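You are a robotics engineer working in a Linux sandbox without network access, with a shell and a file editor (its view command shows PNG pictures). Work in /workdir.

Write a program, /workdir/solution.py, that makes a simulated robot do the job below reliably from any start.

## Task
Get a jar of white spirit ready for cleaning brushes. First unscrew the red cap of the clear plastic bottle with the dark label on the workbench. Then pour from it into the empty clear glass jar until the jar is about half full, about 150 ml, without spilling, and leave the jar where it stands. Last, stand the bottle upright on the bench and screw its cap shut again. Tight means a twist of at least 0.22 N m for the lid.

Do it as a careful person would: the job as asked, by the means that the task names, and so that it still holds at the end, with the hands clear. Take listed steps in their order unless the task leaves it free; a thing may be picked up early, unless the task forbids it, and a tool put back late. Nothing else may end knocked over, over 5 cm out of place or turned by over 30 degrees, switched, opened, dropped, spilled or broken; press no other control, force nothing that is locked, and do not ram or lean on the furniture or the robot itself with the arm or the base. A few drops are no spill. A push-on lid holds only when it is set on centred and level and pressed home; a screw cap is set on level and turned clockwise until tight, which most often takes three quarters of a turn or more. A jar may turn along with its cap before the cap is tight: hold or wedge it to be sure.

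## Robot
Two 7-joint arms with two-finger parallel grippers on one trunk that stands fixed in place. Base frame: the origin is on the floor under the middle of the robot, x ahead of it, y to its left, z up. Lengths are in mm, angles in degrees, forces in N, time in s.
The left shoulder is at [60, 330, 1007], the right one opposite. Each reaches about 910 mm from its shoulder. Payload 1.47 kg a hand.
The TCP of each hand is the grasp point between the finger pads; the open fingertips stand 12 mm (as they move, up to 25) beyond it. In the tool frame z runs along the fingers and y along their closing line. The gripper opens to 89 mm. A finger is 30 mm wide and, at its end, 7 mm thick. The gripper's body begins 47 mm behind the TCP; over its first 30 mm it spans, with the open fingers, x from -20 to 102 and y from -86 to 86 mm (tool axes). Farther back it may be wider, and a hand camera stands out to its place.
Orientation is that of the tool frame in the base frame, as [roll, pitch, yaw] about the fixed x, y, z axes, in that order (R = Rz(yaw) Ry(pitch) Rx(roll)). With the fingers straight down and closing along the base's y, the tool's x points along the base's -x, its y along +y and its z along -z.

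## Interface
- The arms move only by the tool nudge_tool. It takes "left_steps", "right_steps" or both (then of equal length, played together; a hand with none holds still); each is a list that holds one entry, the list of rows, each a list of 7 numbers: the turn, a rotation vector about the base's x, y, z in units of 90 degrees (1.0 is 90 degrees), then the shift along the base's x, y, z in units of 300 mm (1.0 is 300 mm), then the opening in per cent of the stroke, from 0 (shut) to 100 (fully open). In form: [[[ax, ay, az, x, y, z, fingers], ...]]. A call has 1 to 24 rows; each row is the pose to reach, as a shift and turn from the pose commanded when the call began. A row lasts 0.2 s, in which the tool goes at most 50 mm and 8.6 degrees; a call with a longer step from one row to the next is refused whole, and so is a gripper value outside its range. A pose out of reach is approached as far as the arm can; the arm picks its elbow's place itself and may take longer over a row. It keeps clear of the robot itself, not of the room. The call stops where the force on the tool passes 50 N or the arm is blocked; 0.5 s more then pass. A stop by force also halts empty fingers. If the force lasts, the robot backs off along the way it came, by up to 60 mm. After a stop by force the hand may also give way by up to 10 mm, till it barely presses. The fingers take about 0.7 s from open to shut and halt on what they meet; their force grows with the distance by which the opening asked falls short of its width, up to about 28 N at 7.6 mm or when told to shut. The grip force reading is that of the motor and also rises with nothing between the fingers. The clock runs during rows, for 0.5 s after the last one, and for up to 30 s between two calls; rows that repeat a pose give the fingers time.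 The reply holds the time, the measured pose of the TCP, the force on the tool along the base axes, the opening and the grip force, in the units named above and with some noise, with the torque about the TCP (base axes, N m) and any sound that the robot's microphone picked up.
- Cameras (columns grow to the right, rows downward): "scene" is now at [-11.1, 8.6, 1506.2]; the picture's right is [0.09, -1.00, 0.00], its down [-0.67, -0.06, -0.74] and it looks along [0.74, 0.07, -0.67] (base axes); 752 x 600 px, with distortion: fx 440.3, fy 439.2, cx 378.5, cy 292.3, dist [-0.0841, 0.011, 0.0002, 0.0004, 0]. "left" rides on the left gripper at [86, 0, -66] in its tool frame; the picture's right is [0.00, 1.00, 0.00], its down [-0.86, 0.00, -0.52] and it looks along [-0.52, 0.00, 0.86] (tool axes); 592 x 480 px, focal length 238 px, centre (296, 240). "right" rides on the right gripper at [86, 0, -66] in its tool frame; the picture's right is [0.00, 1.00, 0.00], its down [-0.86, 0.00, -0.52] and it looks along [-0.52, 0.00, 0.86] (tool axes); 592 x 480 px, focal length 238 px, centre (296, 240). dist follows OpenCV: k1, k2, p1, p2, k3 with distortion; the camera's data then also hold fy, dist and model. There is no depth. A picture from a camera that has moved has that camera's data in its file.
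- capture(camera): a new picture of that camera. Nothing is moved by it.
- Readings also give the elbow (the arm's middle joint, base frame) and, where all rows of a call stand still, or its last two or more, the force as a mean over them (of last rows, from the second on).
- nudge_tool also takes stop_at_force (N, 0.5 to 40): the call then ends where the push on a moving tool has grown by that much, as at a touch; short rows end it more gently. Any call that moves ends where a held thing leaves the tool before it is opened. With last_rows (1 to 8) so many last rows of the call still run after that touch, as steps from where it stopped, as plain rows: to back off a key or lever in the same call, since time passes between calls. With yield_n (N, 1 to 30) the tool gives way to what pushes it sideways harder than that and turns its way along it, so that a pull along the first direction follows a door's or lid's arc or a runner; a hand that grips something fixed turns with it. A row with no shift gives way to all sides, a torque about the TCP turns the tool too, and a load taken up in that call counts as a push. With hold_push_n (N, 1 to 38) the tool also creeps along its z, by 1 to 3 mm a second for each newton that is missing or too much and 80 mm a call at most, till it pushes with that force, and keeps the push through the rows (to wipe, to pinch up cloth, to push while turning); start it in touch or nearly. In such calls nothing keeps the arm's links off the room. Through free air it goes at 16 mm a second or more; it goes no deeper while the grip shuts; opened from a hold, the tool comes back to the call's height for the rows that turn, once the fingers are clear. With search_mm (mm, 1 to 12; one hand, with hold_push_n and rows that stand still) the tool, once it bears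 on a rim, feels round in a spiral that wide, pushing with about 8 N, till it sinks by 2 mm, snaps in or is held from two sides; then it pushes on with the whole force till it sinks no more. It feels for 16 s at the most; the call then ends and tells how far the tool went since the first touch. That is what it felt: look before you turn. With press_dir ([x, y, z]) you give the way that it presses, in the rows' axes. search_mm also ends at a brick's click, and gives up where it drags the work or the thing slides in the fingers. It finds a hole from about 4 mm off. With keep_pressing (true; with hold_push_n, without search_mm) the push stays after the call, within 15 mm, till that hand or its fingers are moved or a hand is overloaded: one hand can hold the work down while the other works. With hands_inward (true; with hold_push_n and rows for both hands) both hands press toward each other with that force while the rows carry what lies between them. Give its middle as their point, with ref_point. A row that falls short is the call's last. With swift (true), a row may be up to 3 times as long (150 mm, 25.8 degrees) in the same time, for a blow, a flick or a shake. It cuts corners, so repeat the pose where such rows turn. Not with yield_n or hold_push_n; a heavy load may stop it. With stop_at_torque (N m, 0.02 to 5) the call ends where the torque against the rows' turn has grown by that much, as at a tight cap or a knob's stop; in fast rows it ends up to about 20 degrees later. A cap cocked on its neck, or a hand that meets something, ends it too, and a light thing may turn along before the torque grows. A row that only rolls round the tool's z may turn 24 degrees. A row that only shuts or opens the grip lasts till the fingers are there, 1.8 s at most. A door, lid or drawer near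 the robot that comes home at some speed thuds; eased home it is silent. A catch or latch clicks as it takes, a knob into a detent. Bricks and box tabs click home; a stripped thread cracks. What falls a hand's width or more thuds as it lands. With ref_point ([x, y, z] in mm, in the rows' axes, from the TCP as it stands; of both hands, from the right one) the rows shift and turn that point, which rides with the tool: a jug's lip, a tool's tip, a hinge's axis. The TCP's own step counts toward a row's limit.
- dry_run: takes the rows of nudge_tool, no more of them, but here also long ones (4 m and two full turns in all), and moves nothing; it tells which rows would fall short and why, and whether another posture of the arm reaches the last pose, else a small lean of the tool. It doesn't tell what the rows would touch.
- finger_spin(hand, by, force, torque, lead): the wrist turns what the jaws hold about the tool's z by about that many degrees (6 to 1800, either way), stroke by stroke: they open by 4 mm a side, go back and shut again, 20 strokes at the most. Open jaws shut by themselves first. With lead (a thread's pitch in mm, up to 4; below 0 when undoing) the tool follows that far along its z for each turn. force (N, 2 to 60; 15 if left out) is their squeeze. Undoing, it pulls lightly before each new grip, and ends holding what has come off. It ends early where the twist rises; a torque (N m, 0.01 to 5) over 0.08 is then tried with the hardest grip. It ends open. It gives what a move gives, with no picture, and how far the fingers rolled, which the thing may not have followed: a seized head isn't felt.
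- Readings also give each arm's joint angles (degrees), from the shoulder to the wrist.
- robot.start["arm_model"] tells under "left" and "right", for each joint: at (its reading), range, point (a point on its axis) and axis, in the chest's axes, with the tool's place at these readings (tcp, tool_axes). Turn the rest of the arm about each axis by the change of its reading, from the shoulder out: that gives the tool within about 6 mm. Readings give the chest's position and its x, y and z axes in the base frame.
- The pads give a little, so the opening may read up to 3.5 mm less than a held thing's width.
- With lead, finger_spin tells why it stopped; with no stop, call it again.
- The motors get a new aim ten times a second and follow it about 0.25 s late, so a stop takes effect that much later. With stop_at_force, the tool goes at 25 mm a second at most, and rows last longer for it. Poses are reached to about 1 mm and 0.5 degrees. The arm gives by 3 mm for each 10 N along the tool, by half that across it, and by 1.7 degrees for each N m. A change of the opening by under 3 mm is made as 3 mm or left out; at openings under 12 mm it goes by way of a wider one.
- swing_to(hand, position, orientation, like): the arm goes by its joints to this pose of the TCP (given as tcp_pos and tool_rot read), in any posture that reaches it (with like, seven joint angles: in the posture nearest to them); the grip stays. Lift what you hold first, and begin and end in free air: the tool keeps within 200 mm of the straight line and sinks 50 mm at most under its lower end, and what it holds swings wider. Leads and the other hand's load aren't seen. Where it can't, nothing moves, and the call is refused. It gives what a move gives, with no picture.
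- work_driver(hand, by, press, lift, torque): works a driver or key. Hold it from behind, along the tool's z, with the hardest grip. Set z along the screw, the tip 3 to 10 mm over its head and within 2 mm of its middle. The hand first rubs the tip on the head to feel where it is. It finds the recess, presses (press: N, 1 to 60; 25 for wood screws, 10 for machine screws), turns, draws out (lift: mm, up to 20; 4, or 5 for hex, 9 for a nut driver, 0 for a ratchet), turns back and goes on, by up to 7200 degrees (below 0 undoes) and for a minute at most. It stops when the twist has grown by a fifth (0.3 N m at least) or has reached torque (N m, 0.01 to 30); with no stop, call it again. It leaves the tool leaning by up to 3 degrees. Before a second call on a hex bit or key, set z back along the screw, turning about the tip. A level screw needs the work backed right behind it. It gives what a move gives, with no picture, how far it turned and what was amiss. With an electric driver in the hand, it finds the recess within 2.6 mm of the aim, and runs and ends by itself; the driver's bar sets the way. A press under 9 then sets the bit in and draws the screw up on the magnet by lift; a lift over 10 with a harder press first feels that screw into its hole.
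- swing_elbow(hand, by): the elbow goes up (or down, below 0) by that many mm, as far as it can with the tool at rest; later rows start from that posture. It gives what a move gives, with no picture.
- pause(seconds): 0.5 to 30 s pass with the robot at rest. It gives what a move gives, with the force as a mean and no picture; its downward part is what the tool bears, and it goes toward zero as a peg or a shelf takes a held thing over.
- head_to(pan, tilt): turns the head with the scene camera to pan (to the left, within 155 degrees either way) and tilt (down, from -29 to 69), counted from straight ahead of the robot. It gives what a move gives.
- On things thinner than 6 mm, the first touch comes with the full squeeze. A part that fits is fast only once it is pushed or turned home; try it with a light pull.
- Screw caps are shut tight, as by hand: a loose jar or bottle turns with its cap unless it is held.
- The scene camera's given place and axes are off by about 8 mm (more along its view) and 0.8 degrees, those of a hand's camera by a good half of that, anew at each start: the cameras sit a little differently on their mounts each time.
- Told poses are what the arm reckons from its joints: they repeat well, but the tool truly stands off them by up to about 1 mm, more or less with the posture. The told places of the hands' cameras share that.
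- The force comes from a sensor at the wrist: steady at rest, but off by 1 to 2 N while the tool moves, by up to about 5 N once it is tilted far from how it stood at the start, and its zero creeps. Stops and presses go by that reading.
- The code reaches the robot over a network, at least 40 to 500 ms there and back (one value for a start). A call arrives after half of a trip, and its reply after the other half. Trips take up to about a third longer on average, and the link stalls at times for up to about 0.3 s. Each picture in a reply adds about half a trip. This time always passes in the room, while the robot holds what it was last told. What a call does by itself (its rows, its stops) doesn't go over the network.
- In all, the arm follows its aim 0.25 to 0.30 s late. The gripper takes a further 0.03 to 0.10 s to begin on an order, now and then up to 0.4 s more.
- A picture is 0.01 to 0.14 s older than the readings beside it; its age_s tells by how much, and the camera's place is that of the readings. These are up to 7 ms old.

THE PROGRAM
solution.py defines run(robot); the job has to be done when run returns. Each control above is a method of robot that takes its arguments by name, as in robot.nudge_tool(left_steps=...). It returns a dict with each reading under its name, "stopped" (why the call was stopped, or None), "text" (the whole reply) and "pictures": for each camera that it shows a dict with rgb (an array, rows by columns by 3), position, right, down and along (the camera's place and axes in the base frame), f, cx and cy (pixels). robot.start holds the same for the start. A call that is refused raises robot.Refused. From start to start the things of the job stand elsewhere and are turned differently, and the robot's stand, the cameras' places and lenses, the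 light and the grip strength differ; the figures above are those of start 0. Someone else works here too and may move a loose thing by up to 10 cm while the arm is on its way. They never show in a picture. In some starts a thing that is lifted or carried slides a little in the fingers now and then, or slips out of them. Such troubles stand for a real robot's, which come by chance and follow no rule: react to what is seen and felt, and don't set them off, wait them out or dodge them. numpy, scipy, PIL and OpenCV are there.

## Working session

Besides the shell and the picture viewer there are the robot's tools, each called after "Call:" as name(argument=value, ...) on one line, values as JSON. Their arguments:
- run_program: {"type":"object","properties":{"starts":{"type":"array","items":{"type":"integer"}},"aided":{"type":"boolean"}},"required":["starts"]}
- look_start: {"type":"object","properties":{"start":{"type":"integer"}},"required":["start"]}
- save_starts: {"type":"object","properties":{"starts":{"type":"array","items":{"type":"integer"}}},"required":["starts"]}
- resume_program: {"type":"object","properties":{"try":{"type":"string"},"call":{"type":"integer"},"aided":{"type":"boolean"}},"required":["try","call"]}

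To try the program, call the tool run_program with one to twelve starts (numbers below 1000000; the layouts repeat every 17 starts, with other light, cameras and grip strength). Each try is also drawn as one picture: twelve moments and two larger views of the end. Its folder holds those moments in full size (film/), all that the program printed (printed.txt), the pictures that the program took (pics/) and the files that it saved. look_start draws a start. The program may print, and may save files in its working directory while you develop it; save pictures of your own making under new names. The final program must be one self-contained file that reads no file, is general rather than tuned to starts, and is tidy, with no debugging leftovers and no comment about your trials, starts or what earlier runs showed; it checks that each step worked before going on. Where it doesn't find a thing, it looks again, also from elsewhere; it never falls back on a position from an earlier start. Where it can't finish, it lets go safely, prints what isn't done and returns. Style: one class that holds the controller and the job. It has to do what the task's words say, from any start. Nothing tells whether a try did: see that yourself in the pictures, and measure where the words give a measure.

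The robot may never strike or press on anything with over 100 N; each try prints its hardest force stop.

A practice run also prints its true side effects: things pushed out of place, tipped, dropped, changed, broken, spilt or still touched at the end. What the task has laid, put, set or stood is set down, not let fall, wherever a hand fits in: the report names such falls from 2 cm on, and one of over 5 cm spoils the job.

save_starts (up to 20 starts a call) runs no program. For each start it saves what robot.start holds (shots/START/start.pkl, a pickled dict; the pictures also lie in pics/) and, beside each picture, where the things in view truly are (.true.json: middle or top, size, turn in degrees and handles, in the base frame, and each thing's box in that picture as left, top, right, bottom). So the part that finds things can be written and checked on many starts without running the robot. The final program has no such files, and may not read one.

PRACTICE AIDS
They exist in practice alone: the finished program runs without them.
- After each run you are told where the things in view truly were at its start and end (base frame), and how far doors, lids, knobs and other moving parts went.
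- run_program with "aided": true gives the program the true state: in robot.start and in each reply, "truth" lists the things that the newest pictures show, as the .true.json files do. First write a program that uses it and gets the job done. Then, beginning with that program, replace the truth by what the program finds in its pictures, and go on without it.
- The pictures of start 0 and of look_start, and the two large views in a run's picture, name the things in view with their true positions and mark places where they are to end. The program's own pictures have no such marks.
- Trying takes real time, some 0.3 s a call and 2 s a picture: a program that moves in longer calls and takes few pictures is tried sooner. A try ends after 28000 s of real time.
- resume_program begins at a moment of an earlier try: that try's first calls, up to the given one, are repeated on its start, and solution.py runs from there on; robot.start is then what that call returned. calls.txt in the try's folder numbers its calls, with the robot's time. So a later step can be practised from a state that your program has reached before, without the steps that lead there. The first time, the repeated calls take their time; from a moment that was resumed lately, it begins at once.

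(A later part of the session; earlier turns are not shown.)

```bash
cd /workdir && cat dev/p_see.py; cat dev/p_log.py
```

```text
    # ------------------------------------------------------------------ cameras

    def view_of(self, camera, picture):
        """A picture with its camera's place and axes, corrected for the way it sits on its mount."""
        axes = np.array([picture["right"], picture["down"], picture["along"]], float)
        shift, twist = self.mounts.get(camera, (np.zeros(3), np.eye(3)))
        return dict(picture, camera=camera, position=picture["position"] + shift @ axes, axes=twist @ axes)

    def look(self, camera):
        return self.view_of(camera, self.call("capture", camera=camera)["pictures"][camera])

    @staticmethod
    def project(view, points):
        local = (points - view["position"]) @ view["axes"].T
        flat = local[..., :2] / np.maximum(local[..., 2:], 1.0)
        if view.get("dist") is not None:
            square = np.minimum((flat ** 2).sum(-1, keepdims=True), 3.0)
            flat = flat * (1 + view["dist"][0] * square + view["dist"][1] * square ** 2)
        return flat * [view["f"], view.get("fy", view["f"])] + [view["cx"] - 0.5, view["cy"] - 0.5]

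    def sample(self, view, image, points):
        """The image's values at a two-dimensional array of points; zero outside the picture."""
        pixels = self.project(view, points).astype(np.float32)
        return cv2.remap(image, pixels[..., 0], pixels[..., 1], cv2.INTER_LINEAR)

    def calibrate(self, hand, picture):
        """Find how a hand's camera sits on its mount from the outline of the open fingers."""
        told = self.view_of(None, picture)
        tcp, tool = self.pose(hand)
        points, ahead = [], []
        for side in (1, -1):
            for first, last, count in FINGER_EDGES:
                piece = np.linspace(first, last, count) * [1, side, 1]
                points.append(piece)
                ahead.append(piece + 0.01 * side * (piece[-1] - piece[0]))
        points, ahead = (tcp + np.vstack(p) @ tool.T for p in (points, ahead))
        along = self.project(told, ahead) - self.project(told, points)
        outward = along[:, ::-1] * [-1, 1] / np.linalg.norm(along, axis=1, keepdims=True)
        red = cv2.GaussianBlur(picture["rgb"][..., 0].astype(np.float32), (0, 0), 0.7)

        def value(pixels):
            return map_coordinates(red, [pixels[..., 1], pixels[..., 0]], order=1, mode="nearest")

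        def outline(mount):
            twist = Rotation.from_rotvec(mount[3:], degrees=True).as_matrix()
            return self.project(dict(told, axes=twist @ told["axes"]), points - mount[:3] @ told["axes"])

        steps = np.arange(-18, 18.1, 1.5)
        shifts = np.stack(np.meshgrid(steps, steps, steps), -1).reshape(-1, 3)
        pixels = self.project(told, points - (shifts @ told["axes"])[:, None])
        outer, inner = value(pixels + 2.5 * outward), value(pixels - 2.5 * outward)
        mount = np.r_[shifts[((outer - inner) / (outer + inner + 20)).mean(1).argmax()], 0, 0, 0]
        offsets = np.arange(-4, 4.01, 0.25)
        for _ in range(2):
            pixels = outline(mount)
            profile = value(pixels[:, None] + offsets[:, None] * outward[:, None])
            slope = np.maximum(np.gradient(profile, axis=1), 0) ** 2 + 1e-6
            edge = pixels + (slope @ offsets / slope.sum(1))[:, None] * outward
            clear = profile[:, -1] > 1.5 * profile[:, 0] + 25
            fit = least_squares(lambda m: np.r_[((outline(m) - edge) * outward).sum(1)[clear], 2 * m[3:]],
                                mount, loss="soft_l1", f_scale=0.5)
            mount = fit.x
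        if clear.mean() > 0.7 and np.median(np.abs(fit.fun)) < 0.6:
            self.mounts[hand] = mount[:3], Rotation.from_rotvec(mount[3:], degrees=True).as_matrix()

    # ------------------------------------------------------------------ finding the bottle

    @staticmethod
    def redness(view):
        """How strongly red each pixel is, whatever white glare lies on it; zero away from pure reds."""
        red, green, blue = cv2.split(cv2.GaussianBlur(view["rgb"].astype(np.float32), (0, 0), 0.6))
        strength = red - green - 0.5 * np.abs(green - blue)
        pure = (strength > 0.17 * red + 10) & (green - blue < 0.42 * (red - green))
        return np.maximum(strength, 0) * cv2.dilate(pure.astype(np.uint8), np.ones((5, 5), np.uint8))

    @staticmethod
    def woodiness(view):
        red, green, blue = cv2.split(cv2.medianBlur(view["rgb"], 3).astype(np.float32))
        wood = (red > 70) & (green > 0.6 * red) & (green < 1.05 * red) & (blue < 0.55 * red)
        return wood.astype(np.float32)

    @staticmethod
    def extents(pixels):
        """How far a set of pixels reaches in each of 16 directions."""
        return (pixels @ circle(16)[:, :2].T).max(0)

    def red_patches(self, view, thinnest=0.0):
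        """The extents of all red patches, each with its edge where the red has faded by half.

        Slivers under so many pixels high, such as show through the bottle's neck, are left out.
        """
        red, around = self.redness(view), np.ones((5, 5), np.uint8)
        mask = (red > np.maximum(0.5 * cv2.dilate(red, around), 10)).astype(np.uint8)
        if thinnest:
            mask = cv2.morphologyEx(mask, cv2.MORPH_OPEN, np.ones((int(thinnest) | 1, 3), np.uint8))
        count, labels = cv2.connectedComponents(cv2.dilate(mask, around))
        pixels, labels = np.argwhere(mask)[:, ::-1], labels[mask > 0]
        patches = (pixels[labels == label] for label in range(1, count))
        return [self.extents(patch) + 0.9 for patch in patches if len(patch) >= 40]

    def fit_outline(self, sightings, outline, guess, slack, axes=None):
        """Place a round red thing so that it fits the patches in (view, extents) sightings.

        The guess of its foot may be off by slack along each of the axes, the first of which is the
        thing's own; without them it stands upright. Gives the foot and the misfit.
        """
        axes = facing(0, 0) if axes is None else axes
        shape = np.vstack([height * UP + radius * heading(np.linspace(-half, half, 33) - 90)
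                           for height, radius, half in outline]) @ np.roll(axes, -1, axis=1).T
        compass = circle(16)[:, :2]

        def misfits(x):
            parts = []
            for (view, patch), (bloat, *aim) in zip(sightings, x[3:].reshape(-1, 3)):
                loose = (5.0 if view["camera"] == "scene" else 1.5) * (len(sightings) > 1)
                pixels = np.clip(self.project(view, guess + axes @ x[:3] + shape), -0.9, view["rgb"].shape[1::-1])
                parts.append(self.extents(pixels) + 0.5 * bloat + loose * compass @ aim - patch)
            return np.concatenate(parts)

        x = np.zeros(3 + 3 * len(sightings))
        for loss in ("linear", "soft_l1"):
            x = least_squares(lambda x: np.r_[misfits(x), x[:3] / slack, x[3:]], x, loss=loss, f_scale=0.7).x
        size = np.mean([patch[0] + patch[8] for _, patch in sightings])
        return guess + axes @ x[:3], np.sqrt(np.mean(misfits(x) ** 2)) / (0.5 + 0.015 * size)

    def spot_red(self, view, outline, guess, slack, axes=None):
        """The foot of a round red thing within twice the slack of a guess, and its sighting; or two Nones."""
        best, least, limits = (None, None), np.inf, [0.0]
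        if axes is not None:
            distance = np.linalg.norm(guess + outline[0][0] * axes[:, 0] - view["position"])
            limits = np.array([0.6, 0.85, 1.1]) * min((outline[-1][0] - outline[0][0]) * view["f"] / distance, 13)
        for patch in (patch for thinnest in limits for patch in self.red_patches(view, thinnest)):
            foot, misfit = self.fit_outline([(view, patch)], outline, guess, np.array(slack), axes)
            stray = np.linalg.norm(foot - guess) / max(slack)
            if misfit < 1.5 and stray < 2 and misfit + 0.4 * stray < least:
                best, least = (foot, (view, patch)), misfit + 0.4 * stray
        return best

    def shows_label(self, view, foot):
        """Whether something other than bare bench stands where the bottle's label would be."""
        nearer = np.array([0, 17, 34])[:, None, None] * heading(bearing(view["position"] - foot))
        points = foot + nearer + np.linspace(50, 120, 15)[:, None] * UP
        return self.sample(view, self.woodiness(view), points).mean(1).min() < 0.4

    def search_bottle(self, views):
        """The foot of a capped bottle that at least two of the views agree on, or None."""
        found = []
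        for view in views:
            for patch in self.red_patches(view):
                ray = np.r_[((patch[0] - patch[8]) / 2 - view["cx"]) / view["f"],
                            ((patch[4] - patch[12]) / 2 - view["cy"]) / view["f"], 1] @ view["axes"]
                cap = view["position"] + ray * view["f"] * CAP_WIDTH / (patch[:8] + patch[8:]).min()
                foot, misfit = self.fit_outline([(view, patch)], CAPPED_OUTLINE, cap - 232 * UP, 300)
                if misfit < 1.5 and span(foot) < 1200:
                    found.append((view, patch, foot, misfit))
        best, best_score = None, 1.0
        for _, _, foot, _ in found:
            near = {id(v): (v, p) for v, p, f, _ in sorted(found, key=lambda s: -s[3])
                    if np.linalg.norm(f - foot) < 0.2 * np.linalg.norm(f - v["position"])}
            foot, misfit = self.fit_outline(list(near.values()), CAPPED_OUTLINE, foot, 300)
            labels = sum(self.shows_label(view, foot) for view, _ in near.values())
            if misfit < 1.5 and labels - misfit / 2 > best_score:
                best, best_score = foot, labels - misfit / 2
        return best

    # ------------------------------------------------------------------ finding the jar and the bench

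    def level_grid(self, middle, half_x, half_y, step, height):
        x, y = np.meshgrid(np.arange(-half_x, half_x + 0.1, step), np.arange(-half_y, half_y + 0.1, step))
        return np.stack([x + middle[0], y + middle[1], np.full_like(x, self.bench + height)], -1)

    def rim_scores(self, view, grid):
        """How clearly a thin dark ring of the rim's size shows on bare bench round each grid point."""
        step = grid[0, 1, 0] - grid[0, 0, 0]
        grey = view["rgb"][..., :2].mean(-1, dtype=np.float32)
        light = cv2.GaussianBlur(np.log(self.sample(view, grey, grid) + 10), (0, 0), 1.5 / step)
        wood = self.sample(view, self.woodiness(view), grid)

        def at(image, offset):
            shift = np.array([[1, 0, -offset[0] / step], [0, 1, -offset[1] / step]])
            return cv2.warpAffine(image, shift, image.shape[::-1])

        lines = []
        for way in circle(24):
            inner, outer = (RIM_RADIUS - 7) * way, (RIM_RADIUS + 7) * way
            dip = np.minimum(at(light, inner), at(light, outer)) - at(light, RIM_RADIUS * way)
            lines.append(np.tanh(np.maximum(dip, 0) / 0.15) * at(wood, inner) * at(wood, outer))
        return np.mean(lines, axis=0)

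    def spot_jar(self, view, near, reach):
        """The jar's foot within reach of a point and how clearly it shows, from one view."""
        grid = self.level_grid(near, reach + 42, reach + 42, 1.0, RIM_HEIGHT)
        scores = cv2.GaussianBlur(self.rim_scores(view, grid), (0, 0), 1.0)[42:-42, 42:-42]
        return grid[42:-42, 42:-42].reshape(-1, 3)[scores.argmax()] - RIM_HEIGHT * UP, scores.max()

    def track_jar(self, view, slack):
        """Where this view shows the jar, or None. Follows the jar if it has moved by more than slack."""
        for reach, least in ((130, 0.33), (14, 0.18)):
            foot, score = self.spot_jar(view, self.jar, reach)
            if score > least:
                if span(foot - self.jar) > slack:
                    self.jar = foot
                return foot
        return None

    def aim_scene_camera(self, view, reach):
        """Turn the head's camera on its mount so that it sees the jar where a hand's camera does."""
        foot, score = self.spot_jar(view, self.jar, reach)
        if score > 0.3:
            seen, true = (view["axes"] @ (p + RIM_HEIGHT * UP - view["position"]) for p in (foot, self.jar))
            twist = Rotation.align_vectors([seen], [true])[0].as_matrix()
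            self.mounts["scene"] = np.zeros(3), twist @ self.mounts.get("scene", (0, np.eye(3)))[1]
        return score > 0.3

    def search_jar(self, views):
        """The jar's foot anywhere within the arms' reach, or None."""
        grid = self.level_grid((720, 0), 380, 760, 2.0, RIM_HEIGHT)
        votes = np.zeros(grid.shape[:2], np.float32)
        for view in views:
            width = 45 if view["camera"] == "scene" else 11
            votes += cv2.dilate(np.maximum(self.rim_scores(view, grid) - 0.1, 0), np.ones((width, width), np.uint8))
        near = grid.reshape(-1, 3)[cv2.blur(votes, (9, 9)).argmax()]
        foot, score = max((self.spot_jar(view, near, 25) for view in views if view["camera"] != "scene"),
                          key=lambda spot: spot[1])
        return foot if score > 0.33 else None

    def shows_wall(self, view, foot):
        """Whether the white arms leave this view of the jar's near wall free, with some room to spare."""
        arc = (JAR_RADIUS + 10) * heading(bearing(view["position"] - foot) + np.arange(-60, 61, 10))
        white = (view["rgb"][..., 2] > 0.7 * view["rgb"][..., 0]).astype(np.float32)
        return self.sample(view, white, foot + arc + np.arange(0, 70, 8)[:, None, None] * UP).mean() < 0.03

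    def seen_amount(self, view, foot, expected):
        """The millilitres in the jar, from the dark near edge of the liquid's surface, or None.

        The farther an edge lies from the expected amount, the clearer it has to be.
        """
        light = np.log(cv2.GaussianBlur(view["rgb"][..., 0].astype(np.float32), (0, 0), 0.6) + 10)
        levels = np.arange(JAR_FLOOR + 3, 82, 0.5)
        amounts = (levels - JAR_FLOOR) * np.pi * JAR_INNER_RADIUS ** 2 / 1000
        arc = JAR_INNER_RADIUS * heading(bearing(view["position"] - foot) + np.arange(-40, 41, 5))
        below, above = (self.sample(view, light, foot + arc + (levels[:, None, None] + gap) * UP) for gap in (-2, 2))
        contrast = np.clip(below - above, -0.1, 0.12).mean(1)
        scores = contrast - 0.0005 * np.maximum(np.abs(amounts - expected) - 15, 0)
        best = scores.argmax()
        if scores[best] < 0.04:
            return None
        edge = np.maximum(contrast - 0.6 * contrast[best], 0) * (np.abs(levels - levels[best]) < 4)
        return np.average(amounts, weights=edge)

    def map_bench(self, views):
        """Work out how far each point lies from the bench's edge and from other things on it."""
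        grid = self.level_grid((700, -50), 350, 550, 5.0, 0)
        wood = np.max([cv2.blur(self.sample(view, self.woodiness(view), grid), (5, 5)) for view in views], axis=0)
        bare = (wood > 0.5) | (span(grid - self.bottle) < 45) | (span(grid - self.jar) < 45)
        room = 5.0 * cv2.distanceTransform(np.pad(bare, 1).astype(np.uint8), cv2.DIST_L2, 5)[1:-1, 1:-1]
        self.spots, self.room = grid[::2, ::2].reshape(-1, 3), room[::2, ::2].ravel()



# ---- development logging (not part of the final program)
import time as _time, pickle as _pickle
np.set_printoptions(precision=1, suppress=True, linewidth=250)
class Logged(WhiteSpiritJob):
    n = 0
    def call(self, name, **kw):
        t0 = _time.time(); before = self.state.get("time", 0); self.n += 1
        try: r = super().call(name, **kw)
        except Exception as e:
            self.n -= 1; print("REFUSED", name, e); raise
        hand = kw.get("hand") or next((h for h in HANDS if f"{h}_steps" in kw), "left" if name == "pause" else None)
        s = self.state; line = f"#{self.n} [{_time.time()-t0:.0f}s] t={s['time']} {name} {hand or kw.get('camera','')}"
        if name == "dry_run": line += " " + r["text"][-300:].replace("\n", " | ")
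        elif hand:
            line += f" p={s[hand+'_tcp_pos']} F={r.get(hand+'_mean force') or s[hand+'_contact_force']} w={s['left_grip_width']}/{s['right_grip_width']} q={np.round(s[hand+'_joint angles']).astype(int).tolist()}"
            extra = {k: v for k, v in r.items() if not k.startswith(("left_", "right_", "chest", "head", "stopped")) and k not in ("text", "pictures", "truth", "time") and "joints allow" not in k}
            if r["stopped"]: line += " STOP: " + r["stopped"].split("; the commanded")[0]
            if extra: line += f" {extra}"
        if r.get("truth") and name == "capture":
            line += " TRUE " + " ".join(f"{t['name'][-6:].strip()}={[int(v) for v in t['centre']]}/{t.get('tilt')}" for t in r["truth"] if t['name'][-3:] in ('tle', 'jar', 'lid'))
        print(line, flush=True); return r
def _trace(name, show):
    def f(self, *a, **k):
        r = getattr(WhiteSpiritJob, name)(self, *a, **k); print("   ", name, show(self, r), flush=True); return r
    setattr(Logged, name, f)
_trace("survey", lambda s, r: (s.bottle, s.jar, list(s.mounts)))
_trace("check_bottle", lambda s, r: (s.bottle, round(float(r[1]), 1)))
_trace("grip_body", lambda s, r: (s.bottle, s.azimuth))
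_trace("track_jar", lambda s, r: (r, s.jar))
_trace("aim_scene_camera", lambda s, r: bool(r))
_trace("find_neck", lambda s, r: (bool(r), s.bottle))
_trace("find_cap", lambda s, r: r)
_trace("lower_cap", lambda s, r: bool(r))
_trace("lift_bottle", lambda s, r: (round(s.contents), round(float(s.spilling_tilt(s.contents)), 1)))
_trace("find_mouth", lambda s, r: (bool(r), s.mouth))
_trace("plan_pour", lambda s, r: s.pour_way)
for _n in ("choose_station", "way_round_jar", "cap_offset", "watch_jar"): _trace(_n, lambda s, r: r)
_trace("seen_amount", lambda s, r: (r if r is None else round(float(r), 1), "tilt", round(float(s.tilt), 1)))
_trace("fill", lambda s, r: (round(float(s.amount), 1), r))
_trace("cap_height", lambda s, r: r)
_trace("shows_wall", lambda s, r: bool(r))
def run(robot):
    warnings.filterwarnings("ignore", message="Gimbal lock")
    print("real start", _time.strftime("%H:%M:%S")); job = Logged(robot)
    exec(DEV_MAIN, dict(globals(), job=job, robot=robot))
    print("real end", _time.strftime("%H:%M:%S"), " " * 1500)
```

```bash
cd /workdir && cat dev/mock.py; for f in dev/*.txt; do echo "== $f"; cat $f; done; cat dev/ed.py
```

```text
import sys,pickle; sys.path.insert(0,'dev')
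exec(open('dev/final.py').read())
from jarview import truth
warnings.simplefilter('ignore'); np.set_printoptions(precision=0,suppress=True,linewidth=200)
class Mock:
    class Refused(Exception): pass
    def __init__(m,i):
        m.start=pickle.load(open(f'shots/{i}/start.pkl','rb')); T=truth(i); m.B=T['white spirit bottle']*[1,1,0]+780*UP; m.J=T['brush jar']*[1,1,0]+780*UP; m.BR=np.eye(3)
        m.p={h:(np.array(m.start[h+'_tcp_pos']),Rotation.from_euler('xyz',m.start[h+'_tool_rot'],degrees=True).as_matrix()) for h in HANDS}
        m.w={h:88.8 for h in HANDS}; m.held={}; m.t=0; m.vol=400; m.jar=0; m.cap='on'; m.low=1e9; m.near=1e9; m.calls=0; m.pics=0; m.tilts=[]
    def reply(m,stopped=None,dt=0,**k):
        m.t+=dt+.3; m.calls+=1; r=dict(time=m.t,stopped=stopped,text='',pictures={},**k)
        for h in HANDS:
            f=[0,0,-(0.4+m.vol*.00765) if h in m.held and m.B[2]>780.5 else 0]
            r.update({h+'_tcp_pos':m.p[h][0].tolist(),h+'_tool_rot':Rotation.from_matrix(m.p[h][1]).as_euler('xyz',degrees=True).tolist(),h+'_grip_width':m.w[h],h+'_finger_force':28*(m.w[h] in (34,75)),h+'_contact_force':f,h+'_mean force':f,h+'_joint angles':[0,0,0,0,0,0,20]})
        return r
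    def flow(m,dt):
        tilt=np.degrees(np.arccos(np.clip(m.BR[2,2],-1,1)))
        for _ in range(int(round(dt/.1))):
            q=1.3*max(tilt-WhiteSpiritJob.spilling_tilt(m.vol),0)**1.8*.1 if tilt>50 else 0; m.vol-=q; m.jar+=q
    def nudge_tool(m,stop_at_force=None,**k):
        h='left' if 'left_steps' in k else 'right'; rows=np.array(k[h+'_steps'][0]); assert 1<=len(rows)<=24; p0,R0=m.p[h]
        for r in rows:
            p,R=p0+r[3:6]*300,Rotation.from_rotvec(r[:3]*90,degrees=True).as_matrix()@R0
            assert np.linalg.norm(p-m.p[h][0])<=50 and np.linalg.norm(turn_between(m.p[h][1],R))<=(8.6 if R[:,2]@m.p[h][1][:,2]<.99999 else 24)
            m.p[h]=p,R
            if r[6]==0 and m.w[h] not in (34,75,0):
                up=(p-m.B)[2]; m.w[h]=0 if span(p-m.B)>8 else 34 if up>200 else 75
                if m.w[h] and not m.held: m.held[h]=((m.B-p)@R,R.T@m.BR)
            if r[6]>0:
                m.w[h]=r[6]*.888; m.held.pop(h,None)
                if h=='right' and m.cap=='held': m.cap='loose'
            if h in m.held:
                m.B,m.BR=p+R@m.held[h][0],R@m.held[h][1]; low=m.B[2]-38*np.sqrt(max(0,1-m.BR[2,2]**2))
                if m.BR[2,2]<.99: m.low=min(m.low,low-780)
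                elif low<890: m.near=min(m.near,span(m.B-m.J)-75)
                if stop_at_force and m.B[2]<780:
                    m.p[h]=p+UP*(780-m.B[2]),R; m.B[2]=780; return m.reply('stopped in row: force',1)
            if h=='right' and m.cap=='held' and stop_at_force and p[2]<780+245+8: return m.reply('stopped in row: force',1)
            m.flow(.2); m.t+=.2
        m.flow(.8); return m.reply(dt=.5)
    def dry_run(m,**k): return m.reply()
    def pause(m,seconds): m.flow(seconds+.8); return m.reply(dt=seconds+.5)
    def head_to(m,**k): return m.reply(dt=1)
    def swing_to(m,hand,position,orientation,like): m.p[hand]=np.array(position,float),Rotation.from_euler('xyz',orientation,degrees=True).as_matrix(); return m.reply(dt=5)
    def finger_spin(m,hand,by,**k):
        if by<0: m.cap='held'; m.p[hand]=m.p[hand][0]+9*UP,m.p[hand][1]; return m.reply('it has come off its thread and is still held',40)
        m.cap='tight'; m.w[hand]=50; return m.reply('the twist at the wrist rose to the torque asked for',40,**{'fingers rolled':400})
class Job(WhiteSpiritJob):
    def look(s,c): s.robot.pics+=1; s.robot.flow(.5); s.robot.t+=.5; return s.view_of(c,s.robot.start['pictures'][c])
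    def survey(s,views): s.bottle,s.jar,s.bench=s.robot.B.copy(),s.robot.J.copy(),780.; s.map_bench([s.view_of(c,p) for c,p in s.robot.start['pictures'].items()])
    def aim_scene_camera(s,*a): return True
    def shows_wall(s,*a): return True
    def track_jar(s,v,k): s.jar=s.robot.J.copy(); return s.jar
    def spot_red(s,v,o,g,sl,axes=None): return (g if o is CAP_OUTLINE or sl[0]==25 else s.robot.B.copy()),(dict(position=s.pose('left')[0]+s.pose('left')[1]@[86,0,-66]),None)
    def fit_outline(s,*a): return s.robot.B.copy(),0
    def spot_neck(s,v,r): return s.robot.B.copy()
    def seen_amount(s,v,f,e): s.robot.tilts.append(round(s.tilt,1)); return s.robot.jar if s.robot.jar>30 else None
    def way_round_jar(s,*a): s.corner=super().way_round_jar(*a); return s.corner
if __name__=='__main__':
  for i in range(17):
    m=Mock(i); B0=m.B.copy(); j=Job(m); j.corner=None; j.work()
    print(i,B0[:2],'J',m.J[:2],'W',m.B,'via',j.corner,'az',round(j.azimuth),'jar',round(m.jar),m.cap,'low',round(m.low),'near',round(m.near),'t',round(m.t),m.calls,m.pics)
  print(np.array(m.tilts).tolist())
== dev/drop.txt
job.grip("right", 60.); job.grip("right", 0.); job.carried["right"] = None
== dev/fake.txt
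rng = np.random.default_rng(int(abs(sum(job.state["left_joint angles"]) + sum(job.state["right_tcp_pos"])) * 1000))
def off(what):
    v = rng.uniform(70, 100) * heading(rng.uniform(0, 360)); print("FAKE", what, v); return v
def look(old=job.look_around):
    old(); job.bottle = job.bottle + off("bottle"); job.jar = job.jar + off("jar")
def lift(old=job.lift_bottle):
    old(); job.jar = job.jar + off("jar")
job.look_around, job.lift_bottle = look, lift
job.work()
== dev/flip.txt
job.stand_bottle(); job.seat_cap(); job.cap_height()
azimuth, grip = job.azimuth + 105, job.bottle + 247 * UP
aside = grip + 72 * UP - 130 * heading(azimuth)
first, halfway, last = (facing(azimuth, 20 - roll / 4.5) @ turn(UP, 180 - roll) for roll in (0, 90, 180))
job.move("right", (aside + 40 * UP, halfway), (aside, first))
job.move("right", (grip - 60 * first[:, 2], first), (grip, first), speed=80); job.look("scene")
job.grip_loose_cap()
job.move("right", (grip + 35 * UP, first), speed=50)
job.move("right", (aside, first), (aside, halfway), (aside, last), (grip + 25 * UP, last), speed=100); job.look("scene")
job.move("right", (grip - 6 * UP, last), speed=12, stop_at_force=3); job.carried["right"] = None; job.grip("right", 60.)
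job.move("right", job.shifted("right", 60 * UP), (aside + 40 * UP, halfway), speed=100); job.look("scene")
spot = np.array([SPOT_X, SPOT_Y, 780.5]); pitch = 50 if span(spot - job.shoulders["right"]) > 630 else 90
job.move("right", job.over_bottle(70, pitch), job.over_bottle(24, pitch), speed=100); job.grip_loose_cap()
job.move("right", job.over_bottle(70, pitch), speed=100)
job.travel("right", job.at_loose_cap(spot + 15 * UP), 310); job.set_down("right"); job.grip("right", 60.)
job.move("right", job.shifted("right", 290 * UP - 100 * heading(0))); job.look("scene"); print("PREPARED")
== dev/lift1.txt
job.bench = 779.6; job.azimuth = -44.23; job.openings = {"left": 0., "right": 0.}; job.carried = {"left": None, "right": LOOSE_GRIP}
job.move("right", job.shifted("right", np.array([20., -170, 0])), speed=120)
def where():
    r = job.call("capture", camera="left"); t = [t for t in r["truth"] if t["name"].endswith("bottle")][0]
    p, R = job.pose("left"); c = np.array(t["centre"]) + .5; print("   >>> in hand", (c - p) @ R, "tilt", t["tilt"], "foot z", t["foot_top_z"][0]); return c, t
for k in range(8):
    c, t = where()
    if t["tilt"] > 20: break
    job.bottle = np.r_[c[:2], 780.]
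    if k:
        job.move("left", job.at_body(), speed=90); job.grip("left", 0.)
    try:
        job.move("left", job.shifted("left", 150 * UP), speed=60); job.carried["left"] = BODY_GRIP
        c, t = where()
        if t["foot_top_z"][0] > 790:
            job.move("left", job.shifted("left", -(t["foot_top_z"][0] - 790) * UP), speed=100); where(); job.set_down("left")
    except RuntimeError as e: print("EXC", e)
    job.grip("left", 100.)
== dev/res17.txt
job.mounts = {'left': (np.array([-1.19, 0.31, 5.53]), np.array([[0.99999, 0.00441, 0.00099], [-0.00439, 0.9999, -0.0131], [-0.00105, 0.0131, 0.99991]])),'right': (np.array([3.66, -1.48, 5.8]), np.array([[0.99997, -0.00577, -0.00479], [0.00576, 0.99998, -0.00202], [0.0048, 0.00199, 0.99999]]))}
job.bench = 781.3; job.bottle = np.array([651.2, -232.4, 780.4]); job.jar = np.array([645., -1, 781.3]); job.azimuth = -37.43; job.empty_force = 1.31
job.pour_way = (-17.93, 22); job.amount = 153.6; job.mouth = np.array([82., 1, -24])
job.cap_way = (np.array([651.7, -231.7, 1035.1]) - job.bottle, job.aims["right"][1], -162); job.cap_in_hand = np.array([.4, .3, .3])
job.carried = {"left": BODY_GRIP, "right": LOOSE_GRIP}; job.openings = {"left": 0., "right": 0.}
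v = job.look("scene"); job.aim_scene_camera(v, 60); job.map_bench([job.look("scene"), job.look("right")])
== dev/res204.txt
job.mounts = {'left': (np.array([-1.04, -0.14, -2.16]), np.array([[0.99998, -0.00489, 0.00475], [0.00488, 0.99999, 0.00164], [-0.00476, -0.00161, 0.99999]])),'right': (np.array([-0.47, -1.03, 2.11]), np.array([[0.99999, 0.00183, 0.00509], [-0.00183, 1.0, 0.00132], [-0.00508, -0.00133, 0.99999]]))}
job.bench = 782.4; job.bottle = np.array([651.4, -227.5, 780.3]); job.jar = np.array([643., -1, 782.3]); job.azimuth = -37.45; job.empty_force = 0.25
job.cap_way = (np.array([650.4, -229.3, 1036.5]) - job.bottle, job.aims["right"][1], -161); job.cap_in_hand = np.array([1.4, .5, 2.2]); job.contents = 331
job.carried = {"left": BODY_GRIP, "right": LOOSE_GRIP}; job.openings = {"left": 0., "right": 0.}
v = job.look("scene"); job.aim_scene_camera(v, 60); job.map_bench([job.look("scene"), job.look("right")])
print(job.attempt("pouring", job.pour, tries=2))
closed = job.attempt("closing the bottle", job.close_bottle, tries=2)
if job.carried["left"]: job.attempt("standing", job.return_bottle)
for hand in HANDS[::-1]: job.attempt("clearing", lambda: job.withdraw(hand))
print("closed", closed)

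== dev/tail.txt
closed = job.attempt("closing the bottle", job.close_bottle, tries=2)
if job.carried["left"]: job.attempt("standing", job.return_bottle)
for hand in HANDS[::-1]: job.attempt("clearing", lambda: job.withdraw(hand))
print("closed", closed)
def sub(path, old, new, n=1):
    s=open(path).read(); assert s.count(old)==n,(path,old,s.count(old)); open(path,'w').write(s.replace(old,new))
def between(path, a, b, new):
    s=open(path).read(); i=s.index(a); j=s.index(b,i); open(path,'w').write(s[:i]+new+s[j:])
H,M,S,J,L=('dev/p_%s.py'%n for n in 'head move see job log'.split())
```

```bash
cd /workdir && ls runs | tail -20; for r in runs/026* runs/027*; do echo "=== $r"; cut -c1-210 $r/printed.txt | grep -v "^real" | head -70; done
```

```text
022_start208
022_start209
022_start210
022_start211
023_start204
024_start204
025_start212
025_start213
025_start214
025_start215
025_start216
025_start217
025_start218
025_start219
025_start220
025_start221
025_start225
025_start227
026_start212
027_start220
=== runs/026_start212
#1 [4s] t=78.5 nudge_tool right p=[615.0, -363.4, 1078.6] F=[-0.3, 0.4, 0.2] w=74.5/33.9 q=[-53, 58, 103, 73, -61, 110, -175]
#2 [2s] t=78.5 capture left TRUE bottle=[594, -193, 902]/0 sh jar=[765, 191, 834]/0 lid=[615, -364, 1069]/0
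   >>> in hand [-9.1 -0.4 -5.9] tilt 0 foot z 780.0
#3 [5s] t=82.1 nudge_tool left p=[598.6, -196.6, 1061.9] F=[0.2, -0.2, -4.2] w=73.3/33.9 q=[86, 68, -76, 99, -8, -53, 70]
#4 [1s] t=82.1 capture left TRUE bottle=[594, -192, 1012]/0 sh jar=[765, 191, 834]/0 lid=[615, -363, 1069]/0
   >>> in hand [-49.4  -0.8  -6.4] tilt 0 foot z 890.0
#5 [3s] t=84.2 nudge_tool left p=[598.7, -196.5, 961.2] F=[0.1, -0.2, -4.2] w=73.3/33.9 q=[84, 80, -71, 98, 6, -57, 66]
#6 [2s] t=84.2 capture left TRUE bottle=[594, -192, 912]/0 sh jar=[765, 191, 834]/0 lid=[615, -363, 1069]/0
   >>> in hand [-48.7  -0.7  -6.4] tilt 0 foot z 790.0
#7 [4s] t=86.4 nudge_tool left p=[599.2, -196.0, 951.1] F=[0.4, -0.2, -1.4] w=73.3/33.9 q=[84, 81, -70, 97, 8, -57, 65] STOP: stopped in row 7 (left hand): the force on the tool changed by as much as was asked
#8 [2s] t=87.7 nudge_tool left p=[598.8, -197.3, 951.2] F=[0.26, -0.03, -0.9] w=88.9/33.9 q=[84, 81, -70, 97, 8, -57, 65]
#9 [2s] t=87.7 capture left TRUE bottle=[595, -192, 901]/0 sh jar=[765, 191, 834]/0 lid=[615, -363, 1069]/0
   >>> in hand [-49.7  -1.8  -6.4] tilt 0 foot z 780.0
#10 [3s] t=89.4 nudge_tool left p=[598.8, -196.5, 910.1] F=[0.3, -0.3, -0.7] w=88.9/33.9 q=[83, 86, -67, 94, 13, -58, 62]
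#11 [3s] t=90.7 nudge_tool left p=[598.9, -196.1, 910.6] F=[0.32, -0.05, 0.22] w=73.3/33.9 q=[83, 86, -67, 94, 13, -58, 62]
#12 [5s] t=92.8 nudge_tool left p=[598.5, -196.2, 995.9] F=[0.2, 0.1, -0.8] w=35.1/33.9 q=[85, 76, -72, 99, 1, -56, 66] STOP: stopped in row 8 (left hand): the held thing left the tool
EXC the left hand's move ended early: stopped in row 8 (left hand): the held thing left the tool; the commanded pose is now the measured one
#13 [3s] t=94.3 nudge_tool left p=[598.3, -196.3, 996.3] F=[0.32, -0.1, -1.1] w=88.5/33.9 q=[85, 75, -72, 99, 1, -56, 66]
#14 [1s] t=94.3 capture left TRUE bottle=[600, -199, 901]/0 sh jar=[765, 191, 834]/0 lid=[615, -363, 1069]/0
   >>> in hand [-94.8  -0.1   3.4] tilt 0 foot z 780.0
#15 [4s] t=96.2 nudge_tool left p=[604.0, -201.6, 910.6] F=[0.3, -0.2, -0.7] w=88.5/33.9 q=[82, 86, -67, 92, 13, -56, 63]
#16 [3s] t=97.7 nudge_tool left p=[604.1, -202.0, 910.5] F=[-0.31, -0.29, -0.55] w=74.1/33.9 q=[82, 86, -67, 92, 13, -56, 62]
#17 [8s] t=100.9 nudge_tool left p=[604.0, -201.9, 1060.2] F=[0.3, -0.1, -4.4] w=74.1/33.9 q=[85, 67, -74, 97, -8, -52, 68]
#18 [2s] t=100.9 capture left TRUE bottle=[601, -199, 1051]/0 sh jar=[765, 191, 834]/0 lid=[615, -364, 1069]/0
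   >>> in hand [-8.7 -0.7 -4.2] tilt 0 foot z 930.0
#19 [5s] t=103.5 nudge_tool left p=[604.2, -201.3, 919.8] F=[0.2, -0.3, -4.2] w=74.1/33.9 q=[82, 85, -68, 93, 12, -56, 63]
#20 [2s] t=103.5 capture left TRUE bottle=[601, -198, 911]/0 sh jar=[765, 191, 834]/0 lid=[615, -364, 1069]/0
   >>> in hand [-8.3 -0.8 -4.6] tilt 0 foot z 789.0
#21 [4s] t=105.7 nudge_tool left p=[603.6, -202.3, 910.5] F=[0.4, -0.3, -0.8] w=74.1/33.9 q=[82, 86, -67, 92, 13, -56, 62] STOP: stopped in row 6 (left hand): the force on the tool changed by as much as was ask
#22 [2s] t=107.0 nudge_tool left p=[603.5, -201.4, 910.5] F=[0.21, -0.22, -0.83] w=88.9/33.9 q=[82, 86, -67, 92, 13, -57, 62]
#23 [2s] t=107.0 capture left TRUE bottle=[600, -199, 901]/0 sh jar=[765, 191, 834]/0 lid=[615, -363, 1069]/0
   >>> in hand [-9.   0.  -4.2] tilt 0 foot z 780.0
#24 [2s] t=108.1 nudge_tool left p=[604.5, -201.3, 910.4] F=[0.3, -0.3, -0.8] w=88.9/33.9 q=[82, 86, -67, 92, 13, -57, 62]
#25 [3s] t=109.6 nudge_tool left p=[604.0, -202.0, 910.4] F=[-0.26, -0.21, 0.3] w=74.5/33.9 q=[82, 86, -67, 92, 13, -57, 62]
#26 [7s] t=112.8 nudge_tool left p=[604.8, -201.3, 1059.7] F=[0.2, 0.1, -4.5] w=73.7/33.9 q=[84, 67, -73, 97, -8, -52, 67]
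#27 [2s] t=112.8 capture left TRUE bottle=[602, -197, 1022]/2 sh jar=[765, 191, 834]/0 lid=[615, -364, 1069]/0
   >>> in hand [-37.2  -1.8  -5. ] tilt 2 foot z 899.0
#28 [4s] t=115.0 nudge_tool left p=[604.6, -200.7, 951.0] F=[0.2, -0.4, -4.6] w=73.7/33.9 q=[83, 81, -69, 95, 8, -56, 64]
#29 [1s] t=115.0 capture left TRUE bottle=[601, -197, 910]/1 sh jar=[765, 191, 834]/0 lid=[615, -364, 1069]/0
   >>> in hand [-40.5  -0.8  -5.2] tilt 1 foot z 788.0
#30 [3s] t=117.0 nudge_tool left p=[604.6, -201.0, 944.0] F=[0.4, -0.3, -3.7] w=72.9/33.9 q=[82, 82, -68, 94, 8, -56, 63] STOP: stopped in row 6 (left hand): the force on the tool changed by as much as was aske
#31 [2s] t=118.3 nudge_tool left p=[604.7, -200.9, 944.1] F=[0.37, -0.11, -1.63] w=88.5/33.9 q=[82, 82, -68, 94, 8, -56, 63]
#32 [1s] t=118.3 capture left TRUE bottle=[603, -198, 901]/0 sh jar=[765, 191, 834]/0 lid=[615, -363, 1069]/0
   >>> in hand [-42.6  -1.6  -3.2] tilt 0 foot z 780.0
#33 [2s] t=119.6 nudge_tool left p=[607.1, -200.8, 910.0] F=[0.2, -0.3, -1.0] w=88.5/33.9 q=[81, 85, -66, 92, 13, -56, 60]
#34 [3s] t=121.4 nudge_tool left p=[606.6, -201.1, 909.9] F=[0.13, -0.28, -0.98] w=72.9/33.9 q=[81, 85, -66, 92, 13, -56, 60]
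#35 [5s] t=124.7 nudge_tool left p=[607.1, -201.5, 1059.9] F=[0.2, -0.1, -4.4] w=72.9/33.9 q=[84, 66, -72, 96, -8, -51, 66]
#36 [1s] t=124.7 capture left TRUE bottle=[604, -198, 1051]/0 sh jar=[765, 191, 834]/0 lid=[615, -364, 1069]/0
   >>> in hand [-8.4 -1.1 -4.6] tilt 0 foot z 930.0
#37 [3s] t=127.1 nudge_tool left p=[606.8, -201.9, 919.6] F=[0.1, -0.4, -3.9] w=72.9/33.9 q=[82, 84, -66, 92, 12, -56, 61]
#38 [2s] t=127.1 capture left TRUE bottle=[604, -198, 908]/1 sh jar=[765, 191, 834]/0 lid=[615, -363, 1069]/0
   >>> in hand [-11.1  -1.6  -4.7] tilt 1 foot z 786.0
#39 [3s] t=129.1 nudge_tool left p=[607.2, -201.7, 912.7] F=[0.1, -0.1, -3.2] w=72.9/33.9 q=[81, 85, -66, 92, 13, -56, 60] STOP: stopped in row 5 (left hand): the force on the tool changed by as much as was ask
#40 [2s] t=130.8 nudge_tool left p=[607.2, -201.7, 912.7] F=[0.2, -0.13, -1.64] w=88.9/33.9 q=[81, 85, -66, 92, 13, -56, 60]
#41 [1s] t=130.8 capture left TRUE bottle=[605, -199, 901]/0 sh jar=[765, 191, 834]/0 lid=[615, -363, 1069]/0
   >>> in hand [-11.2  -1.1  -3.4] tilt 0 foot z 780.0
#42 [2s] t=131.9 nudge_tool left p=[609.0, -202.1, 909.9] F=[0.4, -0.2, -0.9] w=88.9/33.9 q=[80, 85, -65, 91, 13, -57, 60]
#43 [3s] t=133.6 nudge_tool left p=[608.7, -202.0, 909.7] F=[-0.02, -0.2, -0.94] w=72.9/33.9 q=[80, 86, -65, 91, 13, -57, 60]
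#44 [8s] t=136.8 nudge_tool left p=[608.8, -201.9, 1059.8] F=[0.2, -0.1, -4.4] w=72.9/33.9 q=[83, 67, -73, 96, -8, -52, 67]
#45 [2s] t=136.8 capture left TRUE bottle=[609, -203, 1010]/1 sh jar=[765, 191, 834]/0 lid=[615, -364, 1069]/0
   >>> in hand [-49.3  -0.1   0.9] tilt 1 foot z 887.0
#46 [11s] t=138.9 nudge_tool left p=[607.1, -204.6, 984.6] F=[0.1, -1.2, -2.3] w=45.6/33.9 q=[82, 76, -68, 94, 4, -56, 63] STOP: stopped in row 5 (left hand): the held thing left the tool
EXC the left hand's move ended early: stopped in row 5 (left hand): the held thing left the tool; the commanded pose is now the measured one
#47 [16s] t=140.3 nudge_tool left p=[608.0, -204.0, 985.3] F=[0.14, -0.2, -1.42] w=88.5/33.9 q=[82, 76, -68, 94, 4, -56, 63]
#48 [3s] t=140.3 capture left TRUE bottle=[601, -210, 901]/0 sh jar=[765, 191, 834]/0 lid=[615, -363, 1069]/0
   >>> in hand [-83.9   7.8  -1.8] tilt 0 foot z 780.0
#49 [15s] t=142.3 nudge_tool left p=[605.4, -212.5, 909.9] F=[0.2, -0.1, -0.9] w=88.5/33.9 q=[80, 85, -64, 89, 14, -55, 58]
#50 [2s] t=143.8 nudge_tool left p=[605.5, -212.5, 910.4] F=[-0.02, -0.18, -0.88] w=72.9/33.9 q=[80, 85, -64, 89, 14, -55, 58]
#51 [6s] t=147.0 nudge_tool left p=[605.5, -212.2, 1059.8] F=[0.2, 0.0, -4.5] w=72.9/33.9 q=[83, 65, -70, 95, -7, -50, 63]
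#52 [2s] t=147.0 capture left TRUE bottle=[602, -209, 1051]/1 sh jar=[765, 191, 834]/0 lid=[615, -364, 1069]/0
=== runs/027_start220
REFUSED swing_to it found no way there; nothing moved
same refused it found no way there; nothing moved
#1 [8s] t=9.2 swing_to left p=[680.2, 400.2, 1189.7] F=[-0.5, 0.4, 0.8] w=88.9/88.9 q=[53, 48, -97, 120, -33, -65, 73]
same again OK
```

```bash
cd /workdir && grep -H "watch_jar" runs/022*/printed.txt runs/025*/printed.txt | cut -c1-120; grep -H "find_mouth" runs/022*/printed.txt | awk -F: '{print $1, $2}' | sed 's/runs.022_//; s/.printed.txt//; s/find_mouth//; s/array//' | awk '{k=$1; $1=""; a[k]=a[k] $0} END{for(k in a) print k, a[k]}' | sed 's/(True, (\[//g; s/\]))/;/g' | sort
```

```text
runs/022_start200/printed.txt:    watch_jar ('scene', array([741. , 170. , 781.6]))
runs/022_start201/printed.txt:    watch_jar ('right', array([725. , 206. , 781.8]))
runs/022_start202/printed.txt:    watch_jar ('scene', array([556. , -53. , 777.8]))
runs/022_start203/printed.txt:    watch_jar ('scene', array([618., -16., 782.]))
runs/022_start204/printed.txt:    watch_jar ('scene', array([643. ,  -1. , 782.4]))
runs/022_start205/printed.txt:    watch_jar ('right', array([727. , 247. , 781.5]))
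runs/022_start206/printed.txt:    watch_jar ('right', array([666. , 285. , 780.1]))
runs/022_start207/printed.txt:    watch_jar ('right', array([718. , 205. , 781.8]))
runs/022_start208/printed.txt:    watch_jar ('scene', array([655. ,  14. , 781.6]))
runs/022_start209/printed.txt:    watch_jar ('scene', array([544. , 313. , 780.3]))
runs/022_start210/printed.txt:    watch_jar ('scene', array([668. , 126. , 782.7]))
runs/022_start211/printed.txt:    watch_jar ('right', array([776. , 327. , 782.1]))
runs/025_start213/printed.txt:    watch_jar ('scene', array([589.2,  37.1, 784.1]))
runs/025_start214/printed.txt:    watch_jar ('right', array([622.1, 228.5, 783. ]))
runs/025_start215/printed.txt:    watch_jar ('scene', array([709.9,  26.2, 780.6]))
runs/025_start216/printed.txt:    watch_jar ('right', array([641.8, 276.6, 781.5]))
runs/025_start217/printed.txt:    watch_jar ('scene', array([747.6, 175.1, 780.3]))
runs/025_start218/printed.txt:    watch_jar ('right', array([726.2, 207.2, 781.5]))
runs/025_start219/printed.txt:    watch_jar ('scene', array([547.4, -52.4, 782.9]))
runs/025_start221/printed.txt:    watch_jar ('scene', array([646.5,  -5.8, 782.3]))
runs/025_start225/printed.txt:    watch_jar ('scene', array([656.2,  12.1, 780.4]))
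runs/025_start227/printed.txt:    watch_jar ('scene', array([675.3, 133.6, 781.4]))
start200  111.6, -0.5, 2.5; 111.4, -0.4, 2.8; 111.8, -1.8, 4.7; 111.2, -0.6, 2.2; 111.5, -0.7, 2.3;
start201  110.8, 1. , 0.9; 111.3, 0. , 1. ; 110.9, -0.7, 1.8; 111. , 2. , 0.6; 111. , 1.1, 0.7;
start202  108.8, -4. , -0. ; 107.6, -2.3, 1.2; 107.8, -1.7, 2.3; 108.7, -2.2, 0.9; 108.6, -2.1, 1.1;
start203  110.5, -4.3, -4.9; 110.3, -3.3, -3.1; 109.2, -3.6, -2. ; 110.5, -4.4, -5.9; 107.5, -3.3, -8.8;
start204  (False, ([113., 0., 0.; (False, ([113., 0., 0.; (False, ([113., 0., 0.; (False, ([113., 0., 0.; (False, ([113., 0., 0.;
start205  111. , 0.5, 2.5; 111.3, -0.1, 3.6; 111.8, -2.2, 6.4; 111.7, 0.8, 4.6; 111.7, 0.1, 3.3;
start206  112.4, 1.8, 1.5; 113.1, 1.8, 3.1; 113.4, 0.2, 4.7; 111.9, 4.2, 2.9; 112.1, 2.9, 3.3;
start207  110.1, -2.6, -2.5; 110.1, -2.3, -3.7; 108.8, -2.8, 3.5; 110.1, -1.8, -1.8; 110.5, -1.5, -3.7;
start208  112.4, 3. , 1.5; 111.9, 2.5, 1. ; 108.5, 1.3, -5. ;  98.4, 3. , -14.4;  98.9, 3.9, -14.2;
start209  112.9, -1.7, -2. ; 112.8, -2.1, -1.5; 112.2, -1.5, 0.2; 112.1, -1.5, -1.4; 112.3, -0.7, -1.8;
start210  111.8, -3.2, -3.7; 110.9, -2.8, -3. ; 110.8, -2.4, -0.8; 111.7, -1.6, -3.7; 111.3, -2.6, -3.9;
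start211  109.9, -3.9, -2.4; 109.1, -3.2, 0.3; 108.5, -3.2, 2.1; 109.9, -2.9, -1.9; 110.1, -2.8, -2.5;
```

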